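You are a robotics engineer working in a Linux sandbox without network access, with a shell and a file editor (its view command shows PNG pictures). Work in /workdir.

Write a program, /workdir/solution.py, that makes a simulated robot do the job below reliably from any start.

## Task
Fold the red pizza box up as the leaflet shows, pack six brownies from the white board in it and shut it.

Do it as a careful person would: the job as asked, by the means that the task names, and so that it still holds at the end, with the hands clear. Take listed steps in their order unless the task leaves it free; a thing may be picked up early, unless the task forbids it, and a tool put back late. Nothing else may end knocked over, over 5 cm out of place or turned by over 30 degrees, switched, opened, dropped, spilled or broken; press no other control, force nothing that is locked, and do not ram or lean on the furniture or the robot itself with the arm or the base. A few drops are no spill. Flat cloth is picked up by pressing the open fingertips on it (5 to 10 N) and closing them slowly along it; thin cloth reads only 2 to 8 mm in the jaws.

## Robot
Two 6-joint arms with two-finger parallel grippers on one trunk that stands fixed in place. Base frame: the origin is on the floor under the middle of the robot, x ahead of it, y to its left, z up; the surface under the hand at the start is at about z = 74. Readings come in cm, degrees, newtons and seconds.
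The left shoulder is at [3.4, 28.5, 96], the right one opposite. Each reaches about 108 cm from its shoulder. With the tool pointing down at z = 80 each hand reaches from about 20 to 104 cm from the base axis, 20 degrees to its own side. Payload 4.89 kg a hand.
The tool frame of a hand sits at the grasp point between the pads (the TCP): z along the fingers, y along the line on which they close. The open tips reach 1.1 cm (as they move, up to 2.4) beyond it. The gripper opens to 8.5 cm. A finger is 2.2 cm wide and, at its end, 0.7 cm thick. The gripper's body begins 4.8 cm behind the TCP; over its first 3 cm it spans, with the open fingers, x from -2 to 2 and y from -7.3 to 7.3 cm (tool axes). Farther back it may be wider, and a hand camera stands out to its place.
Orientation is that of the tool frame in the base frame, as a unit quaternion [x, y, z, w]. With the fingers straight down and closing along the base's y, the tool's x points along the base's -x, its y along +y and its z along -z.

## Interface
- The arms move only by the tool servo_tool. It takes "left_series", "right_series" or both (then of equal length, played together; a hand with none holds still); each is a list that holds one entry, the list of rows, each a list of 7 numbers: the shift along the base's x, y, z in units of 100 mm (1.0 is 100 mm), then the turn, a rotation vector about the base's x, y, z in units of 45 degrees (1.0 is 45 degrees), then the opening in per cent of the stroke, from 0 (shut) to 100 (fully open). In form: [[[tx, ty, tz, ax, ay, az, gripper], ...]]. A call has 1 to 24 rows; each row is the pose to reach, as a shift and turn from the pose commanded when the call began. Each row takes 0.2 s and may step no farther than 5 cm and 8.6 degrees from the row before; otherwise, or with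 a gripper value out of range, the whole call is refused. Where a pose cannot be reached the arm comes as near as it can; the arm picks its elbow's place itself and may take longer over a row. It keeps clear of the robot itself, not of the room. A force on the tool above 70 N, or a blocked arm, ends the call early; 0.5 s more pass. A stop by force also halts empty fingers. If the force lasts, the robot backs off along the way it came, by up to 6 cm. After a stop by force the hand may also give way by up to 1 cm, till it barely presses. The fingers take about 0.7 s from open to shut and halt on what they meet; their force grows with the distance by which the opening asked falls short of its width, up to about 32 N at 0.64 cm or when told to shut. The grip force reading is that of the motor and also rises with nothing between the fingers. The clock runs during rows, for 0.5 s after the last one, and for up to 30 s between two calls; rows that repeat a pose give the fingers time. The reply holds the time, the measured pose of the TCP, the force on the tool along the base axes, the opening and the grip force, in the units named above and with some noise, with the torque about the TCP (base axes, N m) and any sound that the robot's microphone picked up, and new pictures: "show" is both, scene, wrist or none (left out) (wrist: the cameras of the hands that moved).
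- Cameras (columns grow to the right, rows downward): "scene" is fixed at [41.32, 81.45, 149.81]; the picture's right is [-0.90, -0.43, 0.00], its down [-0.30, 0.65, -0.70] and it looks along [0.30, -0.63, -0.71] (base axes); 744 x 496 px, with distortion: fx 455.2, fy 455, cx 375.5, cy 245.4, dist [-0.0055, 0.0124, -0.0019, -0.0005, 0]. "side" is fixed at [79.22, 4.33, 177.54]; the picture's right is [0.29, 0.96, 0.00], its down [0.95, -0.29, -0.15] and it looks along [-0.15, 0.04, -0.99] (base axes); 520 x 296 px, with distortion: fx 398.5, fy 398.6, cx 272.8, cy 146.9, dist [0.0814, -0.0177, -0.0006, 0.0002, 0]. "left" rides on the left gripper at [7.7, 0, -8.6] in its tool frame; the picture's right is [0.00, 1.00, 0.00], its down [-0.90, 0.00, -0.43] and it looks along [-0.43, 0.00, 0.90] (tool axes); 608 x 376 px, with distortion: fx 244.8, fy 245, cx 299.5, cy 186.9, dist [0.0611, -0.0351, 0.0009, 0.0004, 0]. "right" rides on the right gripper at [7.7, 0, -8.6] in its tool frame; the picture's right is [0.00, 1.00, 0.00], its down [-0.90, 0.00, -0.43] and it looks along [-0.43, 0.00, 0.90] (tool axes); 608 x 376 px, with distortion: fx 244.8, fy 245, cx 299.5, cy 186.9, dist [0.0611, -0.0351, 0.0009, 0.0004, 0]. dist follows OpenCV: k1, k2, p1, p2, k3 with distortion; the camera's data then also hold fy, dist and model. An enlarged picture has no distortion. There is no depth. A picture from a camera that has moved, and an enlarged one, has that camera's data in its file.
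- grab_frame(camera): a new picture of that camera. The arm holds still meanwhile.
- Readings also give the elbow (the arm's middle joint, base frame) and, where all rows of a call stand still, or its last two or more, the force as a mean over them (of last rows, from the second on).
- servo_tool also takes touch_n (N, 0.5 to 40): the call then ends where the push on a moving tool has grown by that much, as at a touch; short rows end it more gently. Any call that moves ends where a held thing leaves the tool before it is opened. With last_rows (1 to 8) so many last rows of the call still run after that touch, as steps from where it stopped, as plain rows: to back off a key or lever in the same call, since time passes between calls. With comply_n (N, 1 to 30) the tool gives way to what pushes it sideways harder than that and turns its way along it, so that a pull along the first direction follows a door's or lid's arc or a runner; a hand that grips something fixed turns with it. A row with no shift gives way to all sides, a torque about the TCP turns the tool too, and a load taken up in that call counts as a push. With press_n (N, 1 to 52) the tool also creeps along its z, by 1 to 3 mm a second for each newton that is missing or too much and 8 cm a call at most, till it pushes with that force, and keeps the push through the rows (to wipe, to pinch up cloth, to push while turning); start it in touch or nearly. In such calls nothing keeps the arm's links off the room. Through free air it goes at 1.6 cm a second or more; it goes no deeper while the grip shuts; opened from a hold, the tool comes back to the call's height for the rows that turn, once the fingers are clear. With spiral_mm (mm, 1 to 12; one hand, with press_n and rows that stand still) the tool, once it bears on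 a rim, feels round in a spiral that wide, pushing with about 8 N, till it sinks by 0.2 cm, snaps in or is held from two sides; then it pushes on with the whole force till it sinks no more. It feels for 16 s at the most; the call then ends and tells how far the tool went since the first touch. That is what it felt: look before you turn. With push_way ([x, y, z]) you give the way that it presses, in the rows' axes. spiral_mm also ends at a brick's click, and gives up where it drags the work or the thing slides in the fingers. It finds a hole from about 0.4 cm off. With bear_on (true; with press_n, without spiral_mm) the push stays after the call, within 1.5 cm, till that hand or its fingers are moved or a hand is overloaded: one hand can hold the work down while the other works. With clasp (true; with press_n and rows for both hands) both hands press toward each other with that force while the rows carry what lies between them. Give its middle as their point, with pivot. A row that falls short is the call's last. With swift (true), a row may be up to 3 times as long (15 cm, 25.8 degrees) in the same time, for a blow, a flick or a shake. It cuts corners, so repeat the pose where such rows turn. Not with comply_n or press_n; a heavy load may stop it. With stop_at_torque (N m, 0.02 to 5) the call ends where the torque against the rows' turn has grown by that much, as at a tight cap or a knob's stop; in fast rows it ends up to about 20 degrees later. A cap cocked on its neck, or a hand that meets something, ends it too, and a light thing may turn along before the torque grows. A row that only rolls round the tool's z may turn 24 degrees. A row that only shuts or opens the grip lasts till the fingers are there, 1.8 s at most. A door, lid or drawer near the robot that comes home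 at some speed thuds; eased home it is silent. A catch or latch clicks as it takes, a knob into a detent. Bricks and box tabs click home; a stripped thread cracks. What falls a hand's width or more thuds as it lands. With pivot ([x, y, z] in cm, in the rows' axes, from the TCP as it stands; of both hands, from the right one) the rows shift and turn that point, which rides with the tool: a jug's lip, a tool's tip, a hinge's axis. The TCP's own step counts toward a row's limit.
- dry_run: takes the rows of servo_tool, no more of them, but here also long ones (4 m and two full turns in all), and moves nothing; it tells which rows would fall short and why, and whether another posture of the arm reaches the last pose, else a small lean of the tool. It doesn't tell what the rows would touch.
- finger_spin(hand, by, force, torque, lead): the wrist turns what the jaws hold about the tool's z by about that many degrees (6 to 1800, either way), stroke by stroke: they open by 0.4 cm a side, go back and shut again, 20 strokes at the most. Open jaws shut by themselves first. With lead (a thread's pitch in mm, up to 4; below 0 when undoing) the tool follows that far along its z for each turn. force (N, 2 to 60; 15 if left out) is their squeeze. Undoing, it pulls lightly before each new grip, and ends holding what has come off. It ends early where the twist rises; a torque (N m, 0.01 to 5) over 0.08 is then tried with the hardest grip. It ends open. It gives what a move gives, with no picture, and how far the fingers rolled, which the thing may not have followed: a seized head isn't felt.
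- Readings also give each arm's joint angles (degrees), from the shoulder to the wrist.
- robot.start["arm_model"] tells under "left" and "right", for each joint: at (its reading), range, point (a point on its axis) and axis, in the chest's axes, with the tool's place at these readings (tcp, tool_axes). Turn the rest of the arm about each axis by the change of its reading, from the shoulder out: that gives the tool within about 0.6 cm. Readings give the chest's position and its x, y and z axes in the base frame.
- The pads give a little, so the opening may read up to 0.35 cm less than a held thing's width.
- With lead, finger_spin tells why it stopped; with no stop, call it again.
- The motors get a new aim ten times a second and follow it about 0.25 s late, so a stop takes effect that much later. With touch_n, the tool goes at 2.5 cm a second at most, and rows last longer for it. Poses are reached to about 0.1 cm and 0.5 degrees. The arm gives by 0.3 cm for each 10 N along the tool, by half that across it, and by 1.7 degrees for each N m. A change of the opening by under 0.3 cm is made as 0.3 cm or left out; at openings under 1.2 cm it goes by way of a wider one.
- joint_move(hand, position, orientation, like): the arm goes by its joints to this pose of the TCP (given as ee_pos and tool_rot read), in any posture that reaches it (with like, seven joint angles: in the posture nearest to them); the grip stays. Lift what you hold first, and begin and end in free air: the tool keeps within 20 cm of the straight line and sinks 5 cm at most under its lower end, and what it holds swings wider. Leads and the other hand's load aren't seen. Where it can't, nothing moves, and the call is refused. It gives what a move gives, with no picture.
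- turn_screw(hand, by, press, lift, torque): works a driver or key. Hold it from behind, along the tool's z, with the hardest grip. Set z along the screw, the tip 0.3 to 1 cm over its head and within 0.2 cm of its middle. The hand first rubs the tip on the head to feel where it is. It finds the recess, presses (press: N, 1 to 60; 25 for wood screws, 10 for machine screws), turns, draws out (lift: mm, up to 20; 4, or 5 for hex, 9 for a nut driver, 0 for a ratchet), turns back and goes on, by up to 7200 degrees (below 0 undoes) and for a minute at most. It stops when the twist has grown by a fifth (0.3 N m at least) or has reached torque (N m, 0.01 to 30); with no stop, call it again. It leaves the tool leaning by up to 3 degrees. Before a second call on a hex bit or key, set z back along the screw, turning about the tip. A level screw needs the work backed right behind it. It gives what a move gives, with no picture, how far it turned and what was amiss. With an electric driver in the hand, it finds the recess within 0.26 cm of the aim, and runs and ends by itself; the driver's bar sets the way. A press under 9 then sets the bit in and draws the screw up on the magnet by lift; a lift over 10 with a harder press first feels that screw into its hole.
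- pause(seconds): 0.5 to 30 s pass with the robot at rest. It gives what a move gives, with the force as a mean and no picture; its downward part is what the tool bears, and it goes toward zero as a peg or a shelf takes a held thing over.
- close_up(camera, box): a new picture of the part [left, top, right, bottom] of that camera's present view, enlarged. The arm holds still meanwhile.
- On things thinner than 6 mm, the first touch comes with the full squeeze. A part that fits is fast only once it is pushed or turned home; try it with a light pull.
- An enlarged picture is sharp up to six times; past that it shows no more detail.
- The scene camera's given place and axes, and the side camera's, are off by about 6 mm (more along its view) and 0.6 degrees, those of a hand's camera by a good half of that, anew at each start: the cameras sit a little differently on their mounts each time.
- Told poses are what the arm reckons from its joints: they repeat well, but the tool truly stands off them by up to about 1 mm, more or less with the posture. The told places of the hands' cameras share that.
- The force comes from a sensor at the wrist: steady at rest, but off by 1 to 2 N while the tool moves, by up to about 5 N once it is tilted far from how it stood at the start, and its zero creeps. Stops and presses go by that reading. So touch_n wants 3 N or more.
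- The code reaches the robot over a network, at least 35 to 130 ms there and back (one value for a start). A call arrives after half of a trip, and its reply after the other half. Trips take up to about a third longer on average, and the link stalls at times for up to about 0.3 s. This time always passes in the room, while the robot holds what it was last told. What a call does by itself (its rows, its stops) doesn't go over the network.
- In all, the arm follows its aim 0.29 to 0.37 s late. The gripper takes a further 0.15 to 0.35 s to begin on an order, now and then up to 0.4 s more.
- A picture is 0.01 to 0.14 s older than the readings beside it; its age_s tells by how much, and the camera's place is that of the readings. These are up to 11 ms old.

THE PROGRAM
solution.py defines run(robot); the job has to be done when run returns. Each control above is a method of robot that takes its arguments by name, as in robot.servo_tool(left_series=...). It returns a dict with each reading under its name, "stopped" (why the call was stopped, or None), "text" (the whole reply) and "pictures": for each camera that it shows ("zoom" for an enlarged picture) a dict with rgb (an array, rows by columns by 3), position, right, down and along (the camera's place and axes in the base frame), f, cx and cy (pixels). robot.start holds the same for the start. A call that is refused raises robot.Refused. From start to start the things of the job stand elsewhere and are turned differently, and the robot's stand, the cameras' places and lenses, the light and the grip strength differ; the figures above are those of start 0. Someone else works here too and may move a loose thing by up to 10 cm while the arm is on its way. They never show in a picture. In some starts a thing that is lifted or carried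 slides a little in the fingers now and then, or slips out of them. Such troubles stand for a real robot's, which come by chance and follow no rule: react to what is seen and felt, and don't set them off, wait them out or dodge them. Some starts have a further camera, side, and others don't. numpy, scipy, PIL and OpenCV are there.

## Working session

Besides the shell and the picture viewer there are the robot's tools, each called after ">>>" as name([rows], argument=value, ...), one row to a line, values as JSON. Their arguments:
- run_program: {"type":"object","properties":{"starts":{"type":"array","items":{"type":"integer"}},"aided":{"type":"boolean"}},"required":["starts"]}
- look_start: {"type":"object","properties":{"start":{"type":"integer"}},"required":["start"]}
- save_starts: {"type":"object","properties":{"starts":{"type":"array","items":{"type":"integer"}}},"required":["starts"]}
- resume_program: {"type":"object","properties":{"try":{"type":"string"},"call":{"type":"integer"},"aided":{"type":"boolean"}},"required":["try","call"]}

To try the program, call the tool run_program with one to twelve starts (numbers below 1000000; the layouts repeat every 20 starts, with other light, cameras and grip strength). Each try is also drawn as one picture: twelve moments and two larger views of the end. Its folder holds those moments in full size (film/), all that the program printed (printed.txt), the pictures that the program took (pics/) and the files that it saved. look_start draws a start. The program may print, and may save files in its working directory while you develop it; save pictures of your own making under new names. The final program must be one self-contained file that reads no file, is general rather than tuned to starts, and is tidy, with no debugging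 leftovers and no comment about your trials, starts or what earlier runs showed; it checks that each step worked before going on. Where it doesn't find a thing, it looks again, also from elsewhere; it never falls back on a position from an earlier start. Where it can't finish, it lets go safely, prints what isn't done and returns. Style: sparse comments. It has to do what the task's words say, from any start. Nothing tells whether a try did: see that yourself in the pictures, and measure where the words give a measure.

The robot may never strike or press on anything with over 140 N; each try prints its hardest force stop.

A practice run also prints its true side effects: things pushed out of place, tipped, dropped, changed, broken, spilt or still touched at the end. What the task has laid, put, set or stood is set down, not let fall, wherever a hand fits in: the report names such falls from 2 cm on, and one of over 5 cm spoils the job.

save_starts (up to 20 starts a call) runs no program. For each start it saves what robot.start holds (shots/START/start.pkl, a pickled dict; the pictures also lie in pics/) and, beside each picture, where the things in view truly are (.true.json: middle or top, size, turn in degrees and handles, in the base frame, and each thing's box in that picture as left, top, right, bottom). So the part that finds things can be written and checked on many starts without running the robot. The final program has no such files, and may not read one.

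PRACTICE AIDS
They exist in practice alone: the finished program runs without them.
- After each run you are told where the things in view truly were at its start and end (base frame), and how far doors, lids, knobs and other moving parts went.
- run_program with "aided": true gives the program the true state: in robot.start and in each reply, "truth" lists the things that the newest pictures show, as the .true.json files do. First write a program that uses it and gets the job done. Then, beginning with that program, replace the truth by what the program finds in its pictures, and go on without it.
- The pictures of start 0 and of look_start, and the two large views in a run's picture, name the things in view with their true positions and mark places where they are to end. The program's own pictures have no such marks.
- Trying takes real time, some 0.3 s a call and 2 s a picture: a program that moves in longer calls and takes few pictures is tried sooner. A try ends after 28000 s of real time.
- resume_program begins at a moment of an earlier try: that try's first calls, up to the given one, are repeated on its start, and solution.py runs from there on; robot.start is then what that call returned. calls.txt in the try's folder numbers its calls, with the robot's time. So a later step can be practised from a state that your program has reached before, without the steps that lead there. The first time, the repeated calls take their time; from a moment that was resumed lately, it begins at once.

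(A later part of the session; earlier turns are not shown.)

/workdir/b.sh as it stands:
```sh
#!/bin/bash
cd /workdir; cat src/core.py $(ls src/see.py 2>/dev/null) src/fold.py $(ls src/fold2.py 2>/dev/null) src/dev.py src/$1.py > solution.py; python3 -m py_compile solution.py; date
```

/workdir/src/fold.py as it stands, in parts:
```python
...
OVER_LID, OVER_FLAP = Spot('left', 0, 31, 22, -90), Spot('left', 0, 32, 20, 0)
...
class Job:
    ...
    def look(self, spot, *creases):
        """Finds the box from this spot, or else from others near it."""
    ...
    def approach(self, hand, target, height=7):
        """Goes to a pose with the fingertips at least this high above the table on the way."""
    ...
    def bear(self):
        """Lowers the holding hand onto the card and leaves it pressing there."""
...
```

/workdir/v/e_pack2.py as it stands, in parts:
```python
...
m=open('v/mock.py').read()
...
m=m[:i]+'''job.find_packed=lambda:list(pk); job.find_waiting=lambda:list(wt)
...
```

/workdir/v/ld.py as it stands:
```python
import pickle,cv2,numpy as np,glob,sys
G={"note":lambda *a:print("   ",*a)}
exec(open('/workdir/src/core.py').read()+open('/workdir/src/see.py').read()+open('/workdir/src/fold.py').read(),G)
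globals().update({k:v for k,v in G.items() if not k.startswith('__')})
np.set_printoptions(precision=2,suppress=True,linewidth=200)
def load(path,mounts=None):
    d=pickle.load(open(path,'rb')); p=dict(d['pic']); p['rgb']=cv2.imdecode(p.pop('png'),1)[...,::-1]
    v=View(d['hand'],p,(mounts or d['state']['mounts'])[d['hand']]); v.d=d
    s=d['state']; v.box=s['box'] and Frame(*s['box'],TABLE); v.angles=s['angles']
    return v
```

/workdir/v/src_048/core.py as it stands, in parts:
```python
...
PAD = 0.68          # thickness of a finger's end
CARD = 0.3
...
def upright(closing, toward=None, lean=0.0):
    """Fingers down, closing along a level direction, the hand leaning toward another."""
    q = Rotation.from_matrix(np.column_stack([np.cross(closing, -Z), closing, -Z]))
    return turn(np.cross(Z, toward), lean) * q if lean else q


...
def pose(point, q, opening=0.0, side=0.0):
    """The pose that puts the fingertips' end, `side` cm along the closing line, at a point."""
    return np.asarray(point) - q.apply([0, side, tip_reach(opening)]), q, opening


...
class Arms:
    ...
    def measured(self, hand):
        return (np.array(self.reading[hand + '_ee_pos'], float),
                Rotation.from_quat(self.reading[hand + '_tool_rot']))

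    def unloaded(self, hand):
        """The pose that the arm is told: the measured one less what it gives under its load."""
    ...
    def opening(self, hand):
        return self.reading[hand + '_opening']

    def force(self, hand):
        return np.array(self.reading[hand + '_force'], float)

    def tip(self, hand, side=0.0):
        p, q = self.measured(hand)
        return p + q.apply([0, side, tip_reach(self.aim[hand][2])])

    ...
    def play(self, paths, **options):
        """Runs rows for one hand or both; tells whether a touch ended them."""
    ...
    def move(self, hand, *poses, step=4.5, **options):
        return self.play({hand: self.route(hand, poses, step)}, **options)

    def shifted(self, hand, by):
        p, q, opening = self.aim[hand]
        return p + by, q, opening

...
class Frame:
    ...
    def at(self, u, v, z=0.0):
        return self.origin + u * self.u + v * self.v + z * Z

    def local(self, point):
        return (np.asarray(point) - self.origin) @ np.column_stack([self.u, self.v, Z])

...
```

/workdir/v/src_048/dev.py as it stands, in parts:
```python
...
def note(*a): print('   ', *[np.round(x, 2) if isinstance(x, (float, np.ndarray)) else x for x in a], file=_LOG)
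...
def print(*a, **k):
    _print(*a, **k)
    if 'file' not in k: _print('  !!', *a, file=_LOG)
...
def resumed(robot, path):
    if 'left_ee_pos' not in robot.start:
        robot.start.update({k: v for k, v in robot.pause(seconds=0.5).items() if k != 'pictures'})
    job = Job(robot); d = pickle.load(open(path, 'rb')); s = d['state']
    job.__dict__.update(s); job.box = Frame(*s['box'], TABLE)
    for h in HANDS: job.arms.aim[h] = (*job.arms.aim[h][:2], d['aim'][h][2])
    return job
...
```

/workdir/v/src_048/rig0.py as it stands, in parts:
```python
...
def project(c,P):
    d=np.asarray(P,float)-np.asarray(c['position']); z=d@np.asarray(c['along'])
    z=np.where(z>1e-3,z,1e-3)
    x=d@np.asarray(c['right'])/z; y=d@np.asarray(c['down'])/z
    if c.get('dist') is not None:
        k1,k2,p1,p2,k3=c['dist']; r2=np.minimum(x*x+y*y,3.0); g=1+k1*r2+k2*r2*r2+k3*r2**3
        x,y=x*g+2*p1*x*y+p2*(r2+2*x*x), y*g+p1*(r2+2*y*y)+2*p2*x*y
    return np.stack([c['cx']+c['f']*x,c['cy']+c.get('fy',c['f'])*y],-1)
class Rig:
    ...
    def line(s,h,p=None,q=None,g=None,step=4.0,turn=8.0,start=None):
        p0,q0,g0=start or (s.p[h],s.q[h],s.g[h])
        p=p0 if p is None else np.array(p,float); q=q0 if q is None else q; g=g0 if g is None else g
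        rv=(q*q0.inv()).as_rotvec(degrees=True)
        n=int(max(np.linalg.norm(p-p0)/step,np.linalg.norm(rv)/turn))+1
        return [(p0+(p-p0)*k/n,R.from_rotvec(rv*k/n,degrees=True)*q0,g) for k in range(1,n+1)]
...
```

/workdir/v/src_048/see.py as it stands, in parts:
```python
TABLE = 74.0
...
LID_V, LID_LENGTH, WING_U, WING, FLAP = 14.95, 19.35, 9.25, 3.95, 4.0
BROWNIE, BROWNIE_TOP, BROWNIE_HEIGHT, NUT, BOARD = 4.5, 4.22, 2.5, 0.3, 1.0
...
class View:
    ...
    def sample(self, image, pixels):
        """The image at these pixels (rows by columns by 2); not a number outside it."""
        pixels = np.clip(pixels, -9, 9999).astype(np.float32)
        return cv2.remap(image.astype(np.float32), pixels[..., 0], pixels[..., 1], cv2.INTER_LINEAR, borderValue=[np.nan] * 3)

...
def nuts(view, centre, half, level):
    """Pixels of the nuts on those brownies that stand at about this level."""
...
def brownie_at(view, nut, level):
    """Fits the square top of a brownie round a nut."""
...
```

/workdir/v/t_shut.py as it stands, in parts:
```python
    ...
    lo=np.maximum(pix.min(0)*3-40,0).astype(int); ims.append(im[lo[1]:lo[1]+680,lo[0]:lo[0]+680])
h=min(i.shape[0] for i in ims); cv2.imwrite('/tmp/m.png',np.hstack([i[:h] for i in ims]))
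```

>>> resume_program(try="048_start36", call=155, aided=true)

```text
start 36: the program ran to its end; ended at 329 s after 42 calls; force stops 2, the hardest at 70 N; side effects: cake box lid is still touched; picture: runs/049_start36/film.png
truly, at the start (base frame, cm): red pizza box middle [48.5, 17.2, 74.1], turned 7.0 degrees; brownie middle [39.7, -11.2, 76.2], turned 80.0 degrees; red pizza box inside top [48.5, 17.3, 74.3], turned 7.0 degrees; brownie middle [38.6, -19.2, 76.2], turned 77.0 degrees; brownie middle [54.4, -21.4, 76.2], turned 78.0 degrees; brownie middle [46.5, -20.3, 76.2], turned 87.0 degrees; brownie middle [47.6, -12.3, 76.2], turned 84.0 degrees; brownie middle [55.5, -13.4, 76.2], turned 85.0 degrees; tea towel middle [75.5, -22.1, 76.0], its own corners [[76.9, -36.7, 74.1], [81.7, -23.0, 74.1], [70.2, -10.9, 74.1], [70.5, -21.1, 76.4]], 21% lying open; skinning box left clip middle [57.3, -37.5, 74.6], turned to 0.0 degrees (shut 0.0, open 90.0); leaflet middle [75.8, 20.3, 87.3], turned -91.0 degrees; leaflet middle [77.4, -62.0, 87.3], turned -90.0 degrees; red pizza box right side middle [60.5, 18.7, 74.1], turned to 0.0 degrees (shut 90.0, open 0.0); red pizza box right front ear middle [62.1, 6.1, 74.1], turned to -0.0 degrees (shut 90.0, open 0.0); red pizza box front wall middle [50.2, 4.7, 74.1], turned to -0.0 degrees (shut 90.0, open 0.0); red pizza box wall top middle [50.5, 2.0, 74.1], turned to -0.0 degrees (shut 90.0, open 0.0)
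truly, at the end (base frame, cm): red pizza box middle [46.9, 9.8, 74.1], turned 0.0 degrees; brownie middle [39.7, -11.2, 76.2], turned 80.0 degrees; red pizza box inside top [46.9, 10.0, 74.3], turned 0.0 degrees; brownie middle [38.6, -19.2, 76.2], turned 77.0 degrees; brownie middle [54.4, -21.4, 76.2], turned 78.0 degrees; brownie middle [46.5, -20.3, 76.2], turned 87.0 degrees; brownie middle [47.6, -12.3, 76.2], turned 84.0 degrees; brownie middle [55.5, -13.4, 76.2], turned 85.0 degrees; red pizza box back wall middle [47.0, 22.4, 74.1], turned to -0.0 degrees (shut 90.0, open 0.0); red pizza box left lid wing middle [35.9, 34.8, 74.2], turned to 0.5 degrees (shut 90.0, open 0.0); red pizza box lid middle [47.0, 34.4, 74.1], turned to 0.0 degrees (shut 90.0, open 0.0); red pizza box left back ear middle [40.0, 19.5, 76.6], turned to 91.5 degrees (shut 90.0, open 0.0); red pizza box right back ear middle [53.9, 19.6, 76.6], turned to 90.5 degrees (shut 90.0, open 0.0); red pizza box right lid wing middle [58.1, 34.7, 74.2], turned to 0.4 degrees (shut 90.0, open 0.0); red pizza box left side middle [37.3, 9.8, 76.6], turned to 89.6 degrees (shut 90.0, open 0.0); red pizza box right side middle [56.6, 9.8, 76.6], turned to 89.6 degrees (shut 90.0, open 0.0)
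truly, parts that move: skinning box left clip turns from 0 (shut) to 90 (open) degrees: 0 at the start, 0 to 0 on the way, 0 at the end; red pizza box right side turns from 90 (shut) to 0 (open) degrees: 0 at the start, 0 to 130.2 on the way, 89.6 at the end; red pizza box right front ear turns from 90 (shut) to 0 (open) degrees: -0 at the start, -0 to 134.3 on the way, 89.6 at the end; red pizza box front wall turns from 90 (shut) to 0 (open) degrees: -0 at the start, -0 to 90.6 on the way, 89.4 at the end; red pizza box wall top turns from 90 (shut) to 0 (open) degrees: -0 at the start, -0.7 to 94.6 on the way, 92.9 at the end; red pizza box inner wall turns from 90 (shut) to 0 (open) degrees: 0 at the start, 0 to 124.1 on the way, 86.3 at the end; red pizza box back wall turns from 90 (shut) to 0 (open) degrees: -0 at the start, -0.2 to 0.4 on the way, -0 at the end; red pizza box left back ear turns from 90 (shut) to 0 (open) degrees: 0 at the start, 0 to 160.2 on the way, 91.5 at the end
```

```bash
cd /workdir; cut -c1-230 runs/049_start36/log.txt
```

```text
    lean -1
    -- -3 0.1 0.28
    card tip [-7.65 23.98  0.26] dev [0. 0. 0.] rot [0. 0. 0.] F [0.4 0.1 0.2] T [-0.03  0.03  0.01] op 0.0 stopped in row 5 (left hand): the force on the tool changed by as much as was asked; the commanded pose now li
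    down tip [-14.13  23.98  -0.03] dev [-0.02 -0.01  0.11] rot [-0.33  0.08 -0.05] F [-2.5  1.2  5.5] T [ 0.04 -0.06  0.03] op 0.0 
    joints [-11.0, 4.5, 0.0, 157.7, 159.0, 90.3, -101.1]
    slid tip [-13.48  24.01  -0.03] dev [-0.03 -0.    0.27] rot [ 0.14  0.05 -0.03] F [-2.4 -0.2  9. ] T [ 0.08  0.03 -0.02] op 0.2 stopped in row 4 (left hand): the force on the tool passed its limit at 70 N (the readings are fro
    wait tip [-13.49  24.    -0.04] dev [-0.04 -0.02  0.26] rot [ 0.22 -0.03  0.05] F [-0.3 -0.3  5.5] T [0.05 0.08 0.01] op 0.0 
    -- -3 0.1 0.28
    card tip [-7.63 23.98  0.27] dev [0. 0. 0.] rot [0. 0. 0.] F [-0.2  0.4  0.6] T [-0.1  -0.05  0.01] op 0.0 stopped in row 6 (left hand): the force on the tool changed by as much as was asked; the commanded pose now li
    down tip [-14.1   23.99  -0.04] dev [ 0.01 -0.02  0.1 ] rot [0.09 0.16 0.43] F [-1.   0.8  5.5] T [-0.16  0.01  0.  ] op 0.0 
    joints [-10.7, 4.4, 0.0, 157.7, 159.0, 90.6, -100.3]
    slid tip [-13.04  24.    -0.05] dev [-0.03 -0.01  0.09] rot [0.01 0.24 0.35] F [-2.3  0.   4.4] T [-0.14 -0.06 -0.01] op 0.0 
    wait tip [-13.04  24.    -0.05] dev [-0.03 -0.01  0.09] rot [0.01 0.24 0.35] F [-2.6  0.2  4.7] T [-0.16 -0.09  0.  ] op 0.0 
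    -- -3 0.1 0.28
    card tip [-7.73 24.02  0.28] dev [0. 0. 0.] rot [0. 0. 0.] F [0.  0.  1.2] T [ 0.01 -0.02  0.  ] op 0.0 stopped in row 5 (left hand): the force on the tool changed by as much as was asked; the commanded pose now li
    down tip [-14.11  24.05  -0.03] dev [-0.02  0.06  0.08] rot [-0.25 -0.33 -0.13] F [-0.5  1.   3.5] T [-0.08 -0.05  0.02] op 0.0 
    joints [-11.1, 4.2, 0.0, 158.0, 159.5, 90.3, -101.3]
    slid tip [-13.1   24.04  -0.06] dev [-0.1   0.05  0.05] rot [-0.17 -0.08 -0.13] F [-1.5  0.1  5.1] T [0.01 0.02 0.03] op 0.0 
    wait tip [-13.1   24.04  -0.06] dev [-0.1   0.05  0.05] rot [-0.25 -0.16 -0.13] F [-1.3  0.1  4.9] T [0.   0.06 0.02] op 0.0 
    -- -3 0.03 0.28
    card tip [-7.56 23.94  0.29] dev [0. 0. 0.] rot [0. 0. 0.] F [-0.5  0.5  0.6] T [-0.07 -0.1   0.  ] op 0.0 stopped in row 5 (left hand): the force on the tool changed by as much as was asked; the commanded pose now li
    down tip [-14.15  24.1   -0.03] dev [-0.04  0.09  0.02] rot [ 0.16  0.08 -0.14] F [-1.8  0.4  3.1] T [ 0.08 -0.11  0.01] op 0.0 
    joints [-10.8, 4.3, 0.0, 157.7, 159.0, 90.7, -100.9]
    slid tip [-13.07  24.04  -0.06] dev [-0.06  0.03 -0.01] rot [ 0.08  0.16 -0.06] F [-2.2  0.5  3.7] T [ 0.   -0.05 -0.01] op 0.0 
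    wait tip [-13.07  24.04  -0.06] dev [-0.06  0.03 -0.01] rot [ 0.08  0.16 -0.06] F [-2.3  0.5  3.7] T [ 0.   -0.06 -0.01] op 0.0 
    -- -3 0.03 0.28
    card tip [-7.69 24.08  0.27] dev [0. 0. 0.] rot [0. 0. 0.] F [-0.4  0.7  1.4] T [-0.13 -0.09  0.02] op 0.0 stopped in row 5 (left hand): the force on the tool changed by as much as was asked; the commanded pose now li
    down tip [-14.1   24.01  -0.01] dev [-0.    0.01  0.05] rot [ 0.08 -0.   -0.06] F [-0.3  2.1  2.3] T [-0.15 -0.11  0.03] op 0.0 
    joints [-10.7, 4.3, 0.0, 157.7, 159.0, 90.7, -100.8]
    slid tip [-13.06  23.97  -0.03] dev [-0.05 -0.03  0.03] rot [ 0.08  0.16 -0.14] F [-1.4  1.3  3.7] T [ 0.03 -0.01  0.  ] op 0.0 
    wait tip [-13.06  23.98  -0.03] dev [-0.05 -0.03  0.03] rot [ 0.08  0.16 -0.06] F [-1.5  1.   4. ] T [ 0.03 -0.04  0.  ] op 0.0 
    -- -3 -0.05 0.28
    card tip [-7.65 24.01  0.27] dev [0. 0. 0.] rot [0. 0. 0.] F [0.2 0.3 0.8] T [-0.02  0.    0.02] op 0.0 stopped in row 5 (left hand): the force on the tool changed by as much as was asked; the commanded pose now li
    down tip [-14.12  23.97   0.02] dev [-0.02 -0.03 -0.01] rot [-0.   -0.08 -0.14] F [0.  0.7 0.2] T [-0.11 -0.01  0.02] op 0.0 
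    joints [-10.7, 4.2, 0.0, 157.8, 159.1, 90.6, -100.8]
    slid tip [-13.02  24.     0.04] dev [-0.02  0.    0.01] rot [-0.   -0.08 -0.14] F [-0.6  0.3 -0.4] T [-0.06 -0.11  0.  ] op 0.0 
    wait tip [-13.03  23.99   0.04] dev [-0.03 -0.01  0.01] rot [-0.   -0.08 -0.14] F [-0.8  0.4 -0.3] T [-0.07 -0.12  0.  ] op 0.0 
```

```bash
cd /workdir/v && cat > t_seam.py <<'E'
from ld import *
ims=[]
for s,n in ((36,29),(38,12),(20,27)):
    v=load(f'../runs/048_start{s}/view{n:03d}.pkl')
    e=v.d['state']['edge']; xs=np.arange(e-4,e+12,0.04); ys=np.arange(-14,14,0.04)+v.box.at(0,24 if n>20 else 1)[1]
    g=np.stack([*np.meshgrid(xs,ys,indexing='ij'),np.full((len(xs),len(ys)),TABLE)],-1)
    im=np.nan_to_num(v.sample(v.picture['rgb'],v.project(g)))[...,::-1].astype(np.uint8).copy()
    for x in range(int(e)-3,int(e)+12):
        r=int((x-xs[0])/0.04); cv2.line(im,(0,r),(15,r),(0,255,255)); cv2.putText(im,str(x),(18,r+4),0,0.4,(0,255,255))
    print(s,e,v.box.origin,v.hand); ims.append(im[:400,:440])
cv2.imwrite('/tmp/m.png',np.hstack(ims))
E
python3 t_seam.py
```

```text
36 29.75 [46.7   9.55 74.  ] left
38 30.0 [48.2  31.71 74.  ] left
20 49.75 [62.67 20.24 74.  ] right
```

View /tmp/m.png

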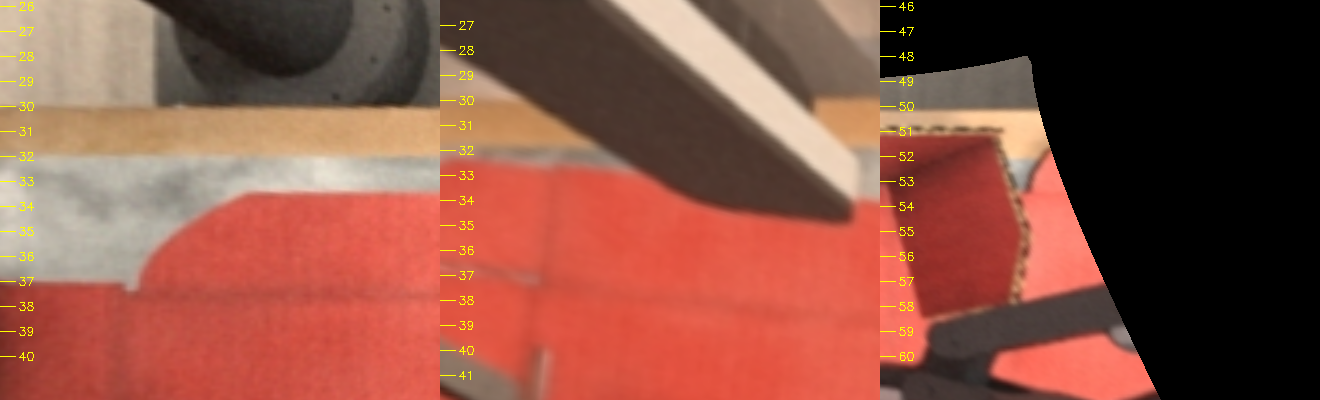

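```bash
cd /workdir && cat > src/p1.py <<'E'


def main(robot):
    job = resumed(robot, '/workdir/runs/048_start36/view028.pkl'); arms = job.arms
    arms.aim['right'] = (*arms.unloaded('right'), arms.aim['right'][2])
    hand, length = 'left', WING
    def log(tag):
        r = arms.reading; p, q = arms.measured(hand); a = arms.aim[hand]
        note(tag, box.local(arms.tip(hand, side)), 'F', arms.force(hand), 'op', arms.opening(hand), 'oF', arms.force('right'), (r['stopped'] or '')[8:72])
    for overhang, deep, end in [(-3, 0.1, -0.2), (-3, 0.02, -0.2), (-3, 0.1, 0.25), (-6, 0.1, -0.2)] * 4:
        job.look(OVER_LID._replace(u=-8, v=29, height=20)); box = job.box
        if arms.force('right')[2] < 0.6 * 45:
            arms.move('right', arms.shifted('right', Z)); job.bear()
        hinge, out, closing = box.at(-WING_U, 24, CARD / 2), -box.u, box.u
        side = -PAD * np.sign(closing @ out)
        def finger(outward, up):
            return pose(hinge + outward * out + up * Z, upright(closing, out, overhang), side=side)
        note('--', overhang, deep, end)
        try:
            job.approach(hand, finger(-1.6, 0.8))
            arms.move(hand, finger(-1.6, -0.5), step=0.25, touch_n=3)
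            low, beside = arms.tip(hand, side)[2] - hinge[2] - CARD - deep, length + 0.9
            arms.move(hand, finger(-1.6, 2.2), finger(beside, 2.2), finger(beside, 0.8), finger(beside, low + 0.3), finger(beside, low))
            jam = arms.move(hand, finger(length + end, low), step=0.28, touch_n=30); log('JAM' if jam else 'slid')
            if not jam:
                for _ in range(2): arms.play({hand: [arms.aim[hand]] * 4}, press_n=20, push_way=[float(c) for c in -out])
                log('edge')
        except Failed as e: log('FAIL')
        arms.move(hand, arms.shifted(hand, 0.6 * out + 0.1 * Z), finger(length + 0.9, 1.0), finger(length, 3))
E
./b.sh p1
```

```text
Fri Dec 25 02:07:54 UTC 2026
```

>>> resume_program(try="048_start36", call=155, aided=true)

```text
start 36: the program ran to its end; ended at 467 s after 134 calls; force stops 0; side effects: cake box lid is still touched; picture: runs/050_start36/film.png
truly, at the start (base frame, cm): red pizza box middle [48.5, 17.2, 74.1], turned 7.0 degrees; brownie middle [39.7, -11.2, 76.2], turned 80.0 degrees; red pizza box inside top [48.5, 17.3, 74.3], turned 7.0 degrees; brownie middle [38.6, -19.2, 76.2], turned 77.0 degrees; brownie middle [54.4, -21.4, 76.2], turned 78.0 degrees; brownie middle [46.5, -20.3, 76.2], turned 87.0 degrees; brownie middle [47.6, -12.3, 76.2], turned 84.0 degrees; brownie middle [55.5, -13.4, 76.2], turned 85.0 degrees; tea towel middle [75.5, -22.1, 76.0], its own corners [[76.9, -36.7, 74.1], [81.7, -23.0, 74.1], [70.2, -10.9, 74.1], [70.5, -21.1, 76.4]], 21% lying open; skinning box left clip middle [57.3, -37.5, 74.6], turned to 0.0 degrees (shut 0.0, open 90.0); leaflet middle [75.8, 20.3, 87.3], turned -91.0 degrees; leaflet middle [77.4, -62.0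, 87.3], turned -90.0 degrees; red pizza box right side middle [60.5, 18.7, 74.1], turned to 0.0 degrees (shut 90.0, open 0.0); red pizza box right front ear middle [62.1, 6.1, 74.1], turned to -0.0 degrees (shut 90.0, open 0.0); red pizza box front wall middle [50.2, 4.7, 74.1], turned to -0.0 degrees (shut 90.0, open 0.0); red pizza box wall top middle [50.5, 2.0, 74.1], turned to -0.0 degrees (shut 90.0, open 0.0)
truly, at the end (base frame, cm): red pizza box middle [46.8, 9.5, 74.2], turned 0.0 degrees; brownie middle [39.7, -11.2, 76.2], turned 80.0 degrees; brownie middle [38.6, -19.2, 76.2], turned 77.0 degrees; brownie middle [54.4, -21.4, 76.2], turned 78.0 degrees; brownie middle [55.5, -13.4, 76.2], turned 85.0 degrees; red pizza box back wall middle [46.8, 22.0, 74.1], turned to -0.2 degrees (shut 90.0, open 0.0); red pizza box left lid wing middle [35.8, 34.4, 74.2], turned to 1.8 degrees (shut 90.0, open 0.0); red pizza box lid middle [46.8, 34.1, 74.1], turned to 0.2 degrees (shut 90.0, open 0.0); red pizza box left back ear middle [39.8, 19.2, 76.6], turned to 91.4 degrees (shut 90.0, open 0.0); red pizza box right back ear middle [53.8, 19.2, 76.6], turned to 90.4 degrees (shut 90.0, open 0.0); red pizza box right lid wing middle [57.9, 34.4, 74.2], turned to 0.6 degrees (shut 90.0, open 0.0); red pizza box lid flap middle [46.9, 45.7, 74.2], turned to 0.1 degrees (shut 90.0, open 0.0); red pizza box left side middle [37.1, 9.5, 76.6], turned to 89.4 degrees (shut 90.0, open 0.0); red pizza box right side middle [56.5, 9.4, 76.6], turned to 89.4 degrees (shut 90.0, open 0.0); red pizza box inner wall middle [46.8, 0.0, 76.6], turned to 86.8 degrees (shut 90.0, open 0.0); red pizza box wall top middle [46.8, -0.4, 78.9], turned to 92.3 degrees (shut 90.0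, open 0.0)
truly, parts that move: skinning box left clip turns from 0 (shut) to 90 (open) degrees: 0 at the start, 0 to 0 on the way, 0 at the end; red pizza box right side turns from 90 (shut) to 0 (open) degrees: 0 at the start, 0 to 89.7 on the way, 89.4 at the end; red pizza box right front ear turns from 90 (shut) to 0 (open) degrees: -0 at the start, -0 to -0 on the way, -0 at the end; red pizza box front wall turns from 90 (shut) to 0 (open) degrees: -0 at the start, -0 to -0 on the way, -0 at the end; red pizza box wall top turns from 90 (shut) to 0 (open) degrees: -0 at the start, -0 to 92.3 on the way, 92.3 at the end; red pizza box back wall turns from 90 (shut) to 0 (open) degrees: -0.1 at the start, -0.2 to -0.1 on the way, -0.2 at the end; red pizza box lid turns from 90 (shut) to 0 (open) degrees: 0.2 at the start, 0.2 to 0.2 on the way, 0.2 at the end; red pizza box right back ear turns from 90 (shut) to 0 (open) degrees: 90.6 at the start, 90.4 to 90.6 on the way, 90.4 at the end
```

```bash
cd /workdir; grep -v "look#" runs/050_start36/log.txt | cut -c1-170; grep look# runs/050_start36/log.txt | cut -c1-40 | awk '{printf "%s %s %s; ", $4,$5,$6}'
```

```text
    -- -3 0.1 -0.2
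    slid [-13.15  23.98  -0.03] F [-6.5  0.8  8.1] op 0.0 oF [-1.7  4.3 44. ] 
    edge [-12.98  24.    -0.04] F [-19.6   0.5  11.9] op 0.0 oF [-1.   4.4 43.5] 
    -- -3 0.02 -0.2
    slid [-13.16  23.99  -0.04] F [-4.9  0.7  3.8] op 0.0 oF [-1.2  3.4 44.2] 
    edge [-12.98  23.96  -0.04] F [-19.5   0.8   8.1] op 0.0 oF [-0.6  3.8 43.6] 
    -- -3 0.1 0.25
    slid [-13.61  23.92  -0.03] F [-4.9  0.4  7.8] op 0.0 oF [-0.5  2.3 43.8] 
    edge [-13.01  23.87  -0.05] F [-19.3   1.   11.8] op 0.0 oF [-0.2  2.3 43.5] 
    -- -6 0.1 -0.2
    slid [-13.15  23.96  -0.03] F [-6.3 -0.2  7.7] op 0.0 oF [-0.3  2.4 44. ] 
    edge [-13.    23.98  -0.08] F [-19.5   1.2  12.5] op 0.0 oF [ 0.1  2.1 43.6] 
    -- -3 0.1 -0.2
    JAM [-13.84  23.95  -0.02] F [0.5 0.6 3.4] op 0.0 oF [-1.5  2.3 44.5] in row 3 (left hand): the force on the tool changed by as much a
    -- -3 0.02 -0.2
    slid [-13.14  23.95  -0.05] F [-4.4  0.3  3.9] op 0.0 oF [-1.1  1.9 44.2] 
    edge [-13.    23.95  -0.04] F [-19.3   0.3   7.8] op 0.0 oF [-0.1  1.9 43.7] 
    -- -3 0.1 0.25
    JAM [-13.68  24.06  -0.03] F [1.1 0.7 3.1] op 0.0 oF [-0.8  1.5 44.3] in row 3 (left hand): the force on the tool changed by as much a
    -- -6 0.1 -0.2
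    slid [-13.18  23.97  -0.05] F [-7.1  1.3  7.9] op 0.0 oF [-0.6  1.8 43.3] 
    edge [-13.08  23.98  -0.05] F [-18.7   3.1  11.6] op 0.0 oF [-0.2  1.2 43.5] 
    -- -3 0.1 -0.2
    JAM [-13.62  23.98  -0.03] F [0.1 0.5 3. ] op 0.0 oF [-0.6  1.5 44.1] in row 4 (left hand): the force on the tool changed by as much a
    -- -3 0.02 -0.2
    slid [-13.17  23.98  -0.04] F [-5.2  1.6  3.1] op 0.0 oF [-1.1  1.7 44. ] 
    edge [-13.04  23.98  -0.05] F [-19.3   0.5   8.3] op 0.0 oF [-0.2  1.9 43.7] 
    -- -3 0.1 0.25
    slid [-13.49  23.99  -0.04] F [-1.6  0.9  6.7] op 0.0 oF [-1.2  1.9 44.1] 
    edge [-13.01  23.98  -0.05] F [-19.3   0.2  11.8] op 0.0 oF [-0.3  2.  43.5] 
    -- -6 0.1 -0.2
    slid [-13.15  24.04  -0.05] F [-7.   0.1  8.5] op 0.0 oF [-0.8  1.8 43.7] 
    edge [-13.05  24.02  -0.09] F [-19.7   1.3  12.2] op 0.0 oF [ 0.   1.6 43.2] 
    -- -3 0.1 -0.2
    JAM [-13.61  23.97  -0.03] F [ 0.7 -0.2  2.4] op 0.0 oF [-0.4 -1.  44.7] in row 3 (left hand): the force on the tool changed by as much a
    -- -3 0.02 -0.2
    slid [-13.15  23.93  -0.03] F [-1.7  0.6  3.4] op 0.0 oF [-0.3 -0.7 43.8] 
    edge [-13.02  23.93  -0.05] F [-19.2   0.2   8.2] op 0.0 oF [ 0.6  0.  43.4] 
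    -- -3 0.1 0.25
    JAM [-13.61  23.96  -0.04] F [ 0.9 -0.6  4. ] op 0.0 oF [-0.2 -0.5 44.1] in row 3 (left hand): the force on the tool changed by as much a
    -- -6 0.1 -0.2
    slid [-13.18  23.97  -0.06] F [-9.3  1.3  8.3] op 0.0 oF [-0.1 -0.4 43.8] 
    edge [-13.05  23.99  -0.05] F [-19.7   1.5  11.5] op 0.0 oF [ 0.6 -0.2 43.4] 
[46.7 9.53] 0.0; [46.73 9.5 ]; [46.71 9.48] -0.1; [46.74 9.49] -0.0; [46.72 9.47] -0.1; [46.71 9.49] -0.1; [46.74 9.48] -0.1; [46.77 9.49] -0.1; [46.76 9.48] -0.1; [46.8 9.47] -0.1; [46.74 9.46] -0.1; [46.79 9.44] -0.1; [46.77 9.45] -0.2; [46.77 9.43] -0.2; [46.81 9.41] -0.2; [46.83 9.44] -0.1; 
```

```bash
cd /workdir && for f in runs/04[248]_start*/log.txt; do grep -B4 -A1 -E "edge slipped|70 N|no edge" $f | grep -E "edge l|edge r|risen|!!|look" | cut -c1-105 | sed "s#^#${f:5:11} #" | sed 's/op=.*oF/oF/; s/q=.*err=[^]]*\]//'; done | head -70
```

```text
042_start14 80 edge l tip=[14.92  1.    0.01] F=[15.4 -0.5 -0.2] oF=[-3.  4. 42.] 
042_start14 83 risen l tip=[13.96  1.03  2.47] F=[15.2 -0.1  1.4] oF=[-3.  5. 43.] 
042_start14   !! far wall: stopped in row 3 (left hand): the force on the tool passed its limit at 70 N (the readings
042_start14 91 look#16 l [46.12 23.59] -0.1  -0.1 FW=41/42
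042_start5/ 180 edge r tip=[  0.01 -20.66   0.  ] F=[ -0.6 -13.5   5.3] oF=[ 2. -2. 35.] 
042_start5/ 181 edge r tip=[  0.01 -20.56  -0.01] F=[  0.1 -17.1   5.6] oF=[ 1. -0. 34.] 
042_start5/ 184 risen r tip=[  0.   -15.82   2.36] F=[-0.  -0.2  0. ] oF=[ 1.  2. 35.] 
042_start5/   !! inner: the edge slipped off the finger
042_start5/ 186 look#25 r [62.8  12.41] 0.2  0.2 inner=-2/nan NBE=105/92
044_start1/ 34 edge l tip=[-14.98   0.95  -0.01] F=[-15.3   1.1  10.6] oF=[-1.  3. 40.] 
044_start1/   !! near wall: stopped in row 10 (right hand): the force on the tool passed its limit at 70 N (the readi
044_start1/ 40 look#12 l [56.93 30.19] -3.9  0.1 NW=1/0
044_start13 61 edge l tip=[-15.05   0.97   0.01] F=[-16.7  -0.1  10.7] oF=[-2.  1. 41.] 
044_start13 64 risen l tip=[-12.88   1.01   2.18] F=[ 0.2 -0.   0. ] oF=[ 3.  0. 40.] 
044_start13   !! near wall: the edge slipped off the finger
044_start13 67 look#13 l [53.26 15.25] -17.5  -0.5 NW=-4/0
044_start15 33 edge l tip=[-14.96   1.01   0.  ] F=[-16.4   1.   10.5] oF=[ 0.  6. 41.] 
044_start15 36 risen l tip=[-11.44   1.01   2.22] F=[-0.4 -0.5  0.3] oF=[ 2.  4. 41.] 
044_start15   !! near wall: the edge slipped off the finger
044_start15 39 look#12 l [56.39 23.99] 13.4  0.4 NW=0/0
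044_start15 48 edge l tip=[-14.96   0.97   0.  ] F=[-15.8  -1.   10.2] oF=[ 3.  5. 41.] 
044_start15 50 risen l tip=[-13.02   0.97   2.19] F=[-0.4  0.1  0.6] oF=[ 2.  2. 44.] 
044_start15   !! near wall: the edge slipped off the finger
044_start15 53 look#13 l [56.75 24.01] 12.6  0.6 NW=-1/0
044_start16 238 look#26 l [46.24 10.1 ] 0.2  0.2 
044_start16 242 look#27 l [46.21 10.09] 0.1  0.1 
044_start16   !! near wing: stopped in row 11 (left hand): the force on the tool passed its limit at 70 N (the readin
044_start16 252 look#28 l [46.25 10.07] 0.0  0.0 NWg=4/0
044_start18 366 look#35 l [46.99 19.21] -0.0  -0.0 
044_start18 371 look#36 l [47.   19.22] -0.1  -0.1 
044_start18   !! near wing: stopped in row 11 (left hand): the force on the tool passed its limit at 70 N (the readin
044_start18 382 look#37 l [47.02 19.3 ] -0.1  -0.1 NWg=5/1
044_start19 42 edge l tip=[-14.96   0.97   0.01] F=[-15.6  -0.4  10.5] oF=[ 0.  6. 40.] 
044_start19 45 risen l tip=[-12.55   1.01   2.25] F=[-0.1 -0.3  0.7] oF=[ 2.  3. 42.] 
044_start19   !! near wall: the edge slipped off the finger
044_start19 48 look#16 l [63.53 19.5 ] -5.6  -0.6 NW=1/0
048_start21 184 edge r tip=[  0.02 -21.21   0.04] F=[ -1.7 -19.4   7.8] oF=[-1.  3. 36.] 
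048_start21 186 risen r tip=[ -0.09 -18.62   2.39] F=[-0.1 -2.5  0.9] oF=[-1.  3. 37.] 
048_start21   !! inner: the edge slipped off the finger
048_start21 189 look#24 r [52.59 26.91] 0.4  -0.6 inner=26/nan
048_start27 33 edge l tip=[-14.92   1.01   0.02] F=[-16.9  -1.9   8.6] oF=[-0.  3. 40.] 
048_start27 36 risen l tip=[-13.12   1.     2.23] F=[-0.6 -0.   0.2] oF=[ 1.  1. 42.] 
048_start27   !! near wall: the edge slipped off the finger
048_start27 39 look#12 l [56.65 22.01] 29.6  -0.4 NW=0/0
048_start31 34 edge l tip=[-14.85   0.97  -0.03] F=[-15.9   1.1   2.5] oF=[-1.  4. 42.] 
048_start31   !! near wall: stopped in row 11 (right hand): the force on the tool passed its limit at 70 N (the readi
048_start31 40 look#12 l [63.43 26.02] -5.7  0.3 NW=2/2
048_start31 54 edge l tip=[-15.33   1.03  -0.1 ] F=[-15.8   1.9   1.4] oF=[ 2.  5. 40.] 
048_start31 57 risen l tip=[-13.56   1.05   2.33] F=[-0.8 -0.3  0.9] oF=[ 1.  4. 41.] 
048_start31   !! near wall: the edge slipped off the finger
048_start31 60 look#13 l [63.8  25.76] -6.4  -0.4 NW=10/10
048_start36 33 edge l tip=[-14.86   0.98   0.  ] F=[-16.5  -2.3   7.2] oF=[-2.  4. 41.] 
048_start36   !! near wall: stopped in row 10 (right hand): the force on the tool passed its limit at 70 N (the readi
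048_start36 38 look#12 l [48.93 17.11] 6.2  0.2 NW=0/0
```

```bash
cd /workdir && grep -B14 -A16 "in the way" runs/048_start36/log.txt | cut -c1-175 | sed 's/op=.*gf/gf/; s/oF=[^]]*\]//'; echo; grep -B6 -A5 "is gone" runs/048_start20/log.txt | cut -c1-175
```

```text
482 set r tip=[-5.51  4.35  0.86] F=[-0.  -0.8 -0.7] gf=1.6  
486 look#55 r [46.72  8.97] 0.3 q=97/104=0.93 d=0.06 err=[ 0.02 -0.03] 0.3 
    packed [(0.36, 'top', [-5.4, 3.9])]
    waiting [(0.66, 'top', [8.4, -22.6, 1.0]), (0.59, 'top', [-0.5, -29.3, 1.0]), (0.57, 'top', [7.3, -30.5, 1.0]), (0.47, 'top', [-8.3, -28.3, 1.0])]
    over 0.51974213 top [ 55.4  -13.59  75.  ] [ 0.15 -0.04  0.  ] -3.0
    hover 0 6.2 [array([-0.27,  0.  ])]
495 ground r tip=[  8.43 -22.55   1.03] F=[ 0.1 -1.3  0.7] gf=0.6  stopped in row 14 (right hand): the force on the tool change
499 brownie r tip=[  8.43 -22.55   1.51] F=[-0.7 -1.   0.1] gf=1.6  
    nut [array([-0.06, -0.09])]
    nut [array([ 3.79, -0.55]), array([-0.03, -0.07])]
    nut [array([-0.04, -0.11])]
504 look#61 r [46.71  8.87] 0.2 q=50/69=0.72 d=0.09 err=[ 0.01 -0.13] 0.2 
    nut [array([-0.42, -0.05])]
507 set r tip=[5.43 4.37 3.12] F=[-0.1 -0.8 -0.9] gf=1.7  stopped in row 8 (right hand): the force on the tool changed
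  !! brownie: something is in the way
518 look#63 r [46.71  8.96] 0.3 q=98/104=0.94 d=0.06 err=[ 0.01 -0.04] 0.3 
    packed [(0.35, 'top', [-5.4, 3.8]), (0.35, 'top', [5.1, 4.0])]
    waiting [(0.62, 'top', [-0.5, -29.3, 1.0]), (0.6, 'top', [7.2, -30.4, 1.0]), (0.48, 'top', [-8.4, -28.2, 1.0]), (0.38, 'top', [0.1, -14.7, 0.3])]
    over 0.5136075 top [51.99 13.2  75.  ] [0.18 0.25 0.7 ] 0.0
    hover 0 6.2 [array([ 0.05, -0.02])]
528 ground r tip=[5.29 4.24 0.33] F=[-0.2 -0.8 -0.1] gf=0.2  stopped in row 15 (right hand): the force on the tool change
532 brownie r tip=[5.21 4.19 0.92] F=[-0.3 -0.7  0.4] gf=1.1  
    nut [array([ 0.07, -0.1 ])]
    nut [array([ 0.02, -0.09])]
    nut [array([ 0.03, -0.09])]
535 look#69 r [46.71  8.89] 0.2 q=50/69=0.72 d=0.08 err=[ 0.01 -0.11] 0.2 
    nut [array([ 0.04, -0.08])]
538 set r tip=[5.34 4.27 0.91] F=[-0.2 -1.1  0. ] gf=1.1  
543 look#71 r [46.72  8.96] 0.3 q=98/104=0.94 d=0.06 err=[ 0.02 -0.04] 0.3 
    packed [(0.38, 'top', [5.2, 3.9]), (0.36, 'top', [-5.4, 3.8])]
    waiting [(0.59, 'top', [-0.5, -29.3, 1.0]), (0.59, 'top', [7.2, -30.4, 1.0]), (0.48, 'top', [-8.3, -28.2, 1.0]), (0.38, 'top', [-0.1, -15.7, 1.0])]

408 look#36 r [62.85 10.25] -0.9 q=97/103=0.94 d=0.06 err=[0.05 0.05] 0.1 back=37/nan
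408 look#37 r [62.86 10.25] -0.9 q=97/103=0.94 d=0.06 err=[0.06 0.05] 0.1 
    packed []
    waiting [(0.61, 'top', [11.7, -28.0, 0.3]), (0.6, 'top', [9.9, -20.1, 1.0]), (0.55, 'top', [2.3, -21.6, 1.0]), (0.51, 'top', [-5.5, -23.0, 1.0]), (0.48, 'top', [3.7, -29.4
    over 0.39887494 top [ 64.78 -11.25  75.  ] [-0.03  0.12  0.  ] 12.0
    hover 0 6.2 [array([ 2.37, -1.92])]
  !! brownie: the brownie is gone
417 look#42 r [62.83 10.25] -0.9 q=96/102=0.94 d=0.06 err=[0.03 0.05] 0.1 
    packed []
    waiting [(0.61, 'top', [11.7, -28.0, 0.3]), (0.6, 'top', [9.9, -20.2, 1.0]), (0.54, 'top', [0.5, -24.0, 1.0]), (0.52, 'top', [3.7, -29.4, 1.0]), (0.47, 'top', [-5.5, -23.0
    over 0.44417265 top [ 63.07 -13.64  75.  ] [0.08 0.08 0.  ] 9.0
    hover 0 5.4 [array([0.07, 0.02])]
```

```bash
cd /workdir/v && cat > t_low.py <<'E'
from ld import *
import re
ims=[]
for s,n in ((36,55),(36,71),(20,42+0)):
    v=load(f'../runs/048_start{s}/view{n:03d}.pkl')
    L=TABLE+CARD
    print(s,n,[(round(float(b.score),2),v.box.local(b.foot)[:2]) for b in [brownie_at(v,k,L) for k in nuts(v,v.box.origin,11,L)]])
    c=v.project(v.box.at(0,0,1)).astype(int); im=v.picture['rgb'][max(c[1]-100,0):c[1]+100,c[0]-110:c[0]+110,::-1]
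    ims.append(cv2.resize(im,(440,400),interpolation=cv2.INTER_CUBIC))
cv2.imwrite('/tmp/m.png',np.hstack(ims))
for f in sorted(glob.glob('../runs/04[48]_start*/log.txt')):
    t=open(f).read()
    P=[float(x) for l in re.findall(r'    packed .*',t) for x in re.findall(r'\((0\.\d+),',l)]
    W=[float(x) for l in re.findall(r'    waiting .*',t) for x in re.findall(r'\((0\.\d+),',l)]
    O=[float(x) for x in re.findall(r'    over (0\.\d+)',t)]
    print(f[8:19],min(P),min(W),round(min(O),2),end=' | ')
E
python3 t_low.py
```

```text
36 55 [(0.36, array([-5.39,  3.96])), (0.29, array([5.11, 4.12]))]
36 71 [(0.36, array([-5.41,  3.89])), (0.38, array([5.22, 3.95]))]
20 42 []
044_start1/ 0.44 0.5 0.36 | 044_start10 0.38 0.43 0.4 | 044_start12 0.48 0.5 0.43 | 044_start13 0.48 0.43 0.44 | 044_start15 0.42 0.43 0.42 | 044_start16 0.37 0.47 0.42 | 044_start17 0.41 0.51 0.41 | 044_start18 0.38 0.58 0.46 | 044_start19 0.35 0.48 0.39 | 044_start4/ 0.37 0.34 0.36 | 044_start8/ 0.51 0.47 0.47 | 044_start9/ 0.36 0.5 0.43 | 048_start20 0.38 0.4 0.37 | 048_start21 0.32 0.44 0.46 | 048_start22 0.32 0.45 0.47 | 048_start23 0.39 0.46 0.5 | 048_start25 0.33 0.48 0.45 | 048_start27 0.46 0.47 0.44 | 048_start31 0.44 0.49 0.42 | 048_start33 0.34 0.46 0.42 | 048_start34 0.41 0.51 0.43 | 048_start36 0.3 0.38 0.35 | 048_start38 0.41 0.5 0.42 | 048_start39 0.43 0.46 0.43 | 
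```

View /tmp/m.png

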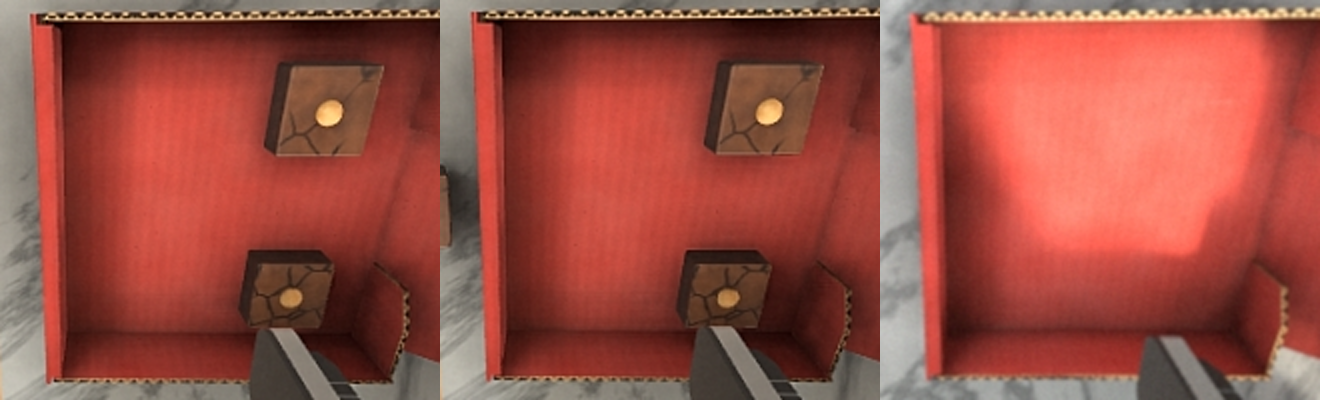

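```bash
cd /workdir/v && cat > t_sc.py <<'E'
from ld import *
import re,sys
from multiprocessing import Pool
def one(f):
    t=open(f).read(); d=f[:-7]; out=[]
    ns=[int(n) for n in re.findall(r'look#(\d+) r[^\n]*\n    packed', t)]
    for n in ns:
        for k,kind in ((n,'box'),(n+1,'board'),(n+2,'over')):
            if n==ns[-1] and k>n: continue
            v=load(f'{d}view{k:03d}.pkl')
            if v.hand!='right': continue
            T=[np.array(x['centre']) for x in v.d['truth'] if x['name']=='brownie']
            c,h,levels={'box':(v.box.origin,11,[TABLE+CARD]),'board':(v.eye+8*X,28,[TABLE+CARD,TABLE+BOARD]),'over':(v.eye,13,[TABLE+CARD,TABLE+BOARD])}[kind]
            for L in levels:
                for nut in nuts(v,c,h,L):
                    b=brownie_at(v,nut,L); px=[np.linalg.norm(v.project(x+1.55*Z)-nut) for x in T]
                    out.append((f'{d}view{k:03d}.pkl',kind,L,nut,float(b.score),min(px,default=99),v.box.local(b.foot)))
    return out
if __name__=='__main__':
    R=sum(Pool(2).map(one,sorted(glob.glob('../runs/04[48]_start*/log.txt'))),[])
    pickle.dump(R,open('/tmp/sc.pkl','wb'))
    for kind in ('box','board','over'):
        t=np.array([r[4] for r in R if r[1]==kind and r[5]<12]); f=np.array([r[4] for r in R if r[1]==kind and r[5]>=12])
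        print(kind,'true',len(t),np.sort(t)[:14],'false',len(f),np.sort(f)[::-1][:24])
E
time python3 t_sc.py 2>&1 | grep -v Warn
```

```text
box true 526 [0.29 0.31 0.31 0.32 0.33 0.33 0.34 0.34 0.35 0.35 0.35 0.35 0.36 0.36] false 22 [0.18 0.16 0.09 0.08 0.07 0.07 0.06 0.04 0.04 0.04 0.03 0.03 0.03 0.03 0.03 0.03 0.03 0.03 0.03 0.03 0.03 0.03]
board true 1372 [0.16 0.16 0.17 0.18 0.2  0.22 0.23 0.24 0.25 0.25 0.26 0.26 0.26 0.27] false 237 [0.53 0.46 0.45 0.32 0.32 0.31 0.3  0.3  0.28 0.26 0.25 0.24 0.23 0.23 0.23 0.22 0.22 0.22 0.22 0.21 0.21 0.21 0.21 0.21]
over true 722 [0.26 0.27 0.28 0.29 0.3  0.3  0.31 0.31 0.32 0.32 0.32 0.33 0.33 0.33] false 49 [0.29 0.22 0.21 0.2  0.19 0.19 0.19 0.18 0.18 0.18 0.17 0.16 0.16 0.16 0.16 0.14 0.14 0.13 0.13 0.12 0.11 0.11 0.1  0.1 ]
real	0m41.568s
user	1m14.501s
sys	0m4.433s
```

```bash
cd /workdir/v && cat > t_sc2.py <<'E'
from ld import *
R=pickle.load(open('/tmp/sc.pkl','rb'))
F=sorted([r for r in R if r[5]>=12],key=lambda r:-r[4])[:16]; T=sorted([r for r in R if r[5]<12],key=lambda r:r[4])[:16]
ims=[]
for r in F+T:
    v=load(r[0]); im=np.pad(v.picture['rgb'],((40,40),(40,40),(0,0)))[int(r[3][1]):int(r[3][1])+80,int(r[3][0]):int(r[3][0])+80,::-1]
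    im=cv2.resize(im,(160,160),interpolation=cv2.INTER_CUBIC); cv2.putText(im,f'{r[4]:.2f} {r[1]} {r[2]-74:.1f}',(2,12),0,0.42,(0,255,0)); cv2.putText(im,f'{r[6][0]:.0f},{r[6][1]:.0f}',(2,154),0,0.42,(0,255,0)); ims.append(im)
cv2.imwrite('/tmp/m.png',np.vstack([np.hstack(ims[k:k+8]) for k in range(0,32,8)]))
E
python3 t_sc2.py
```

```text
(no output)
```

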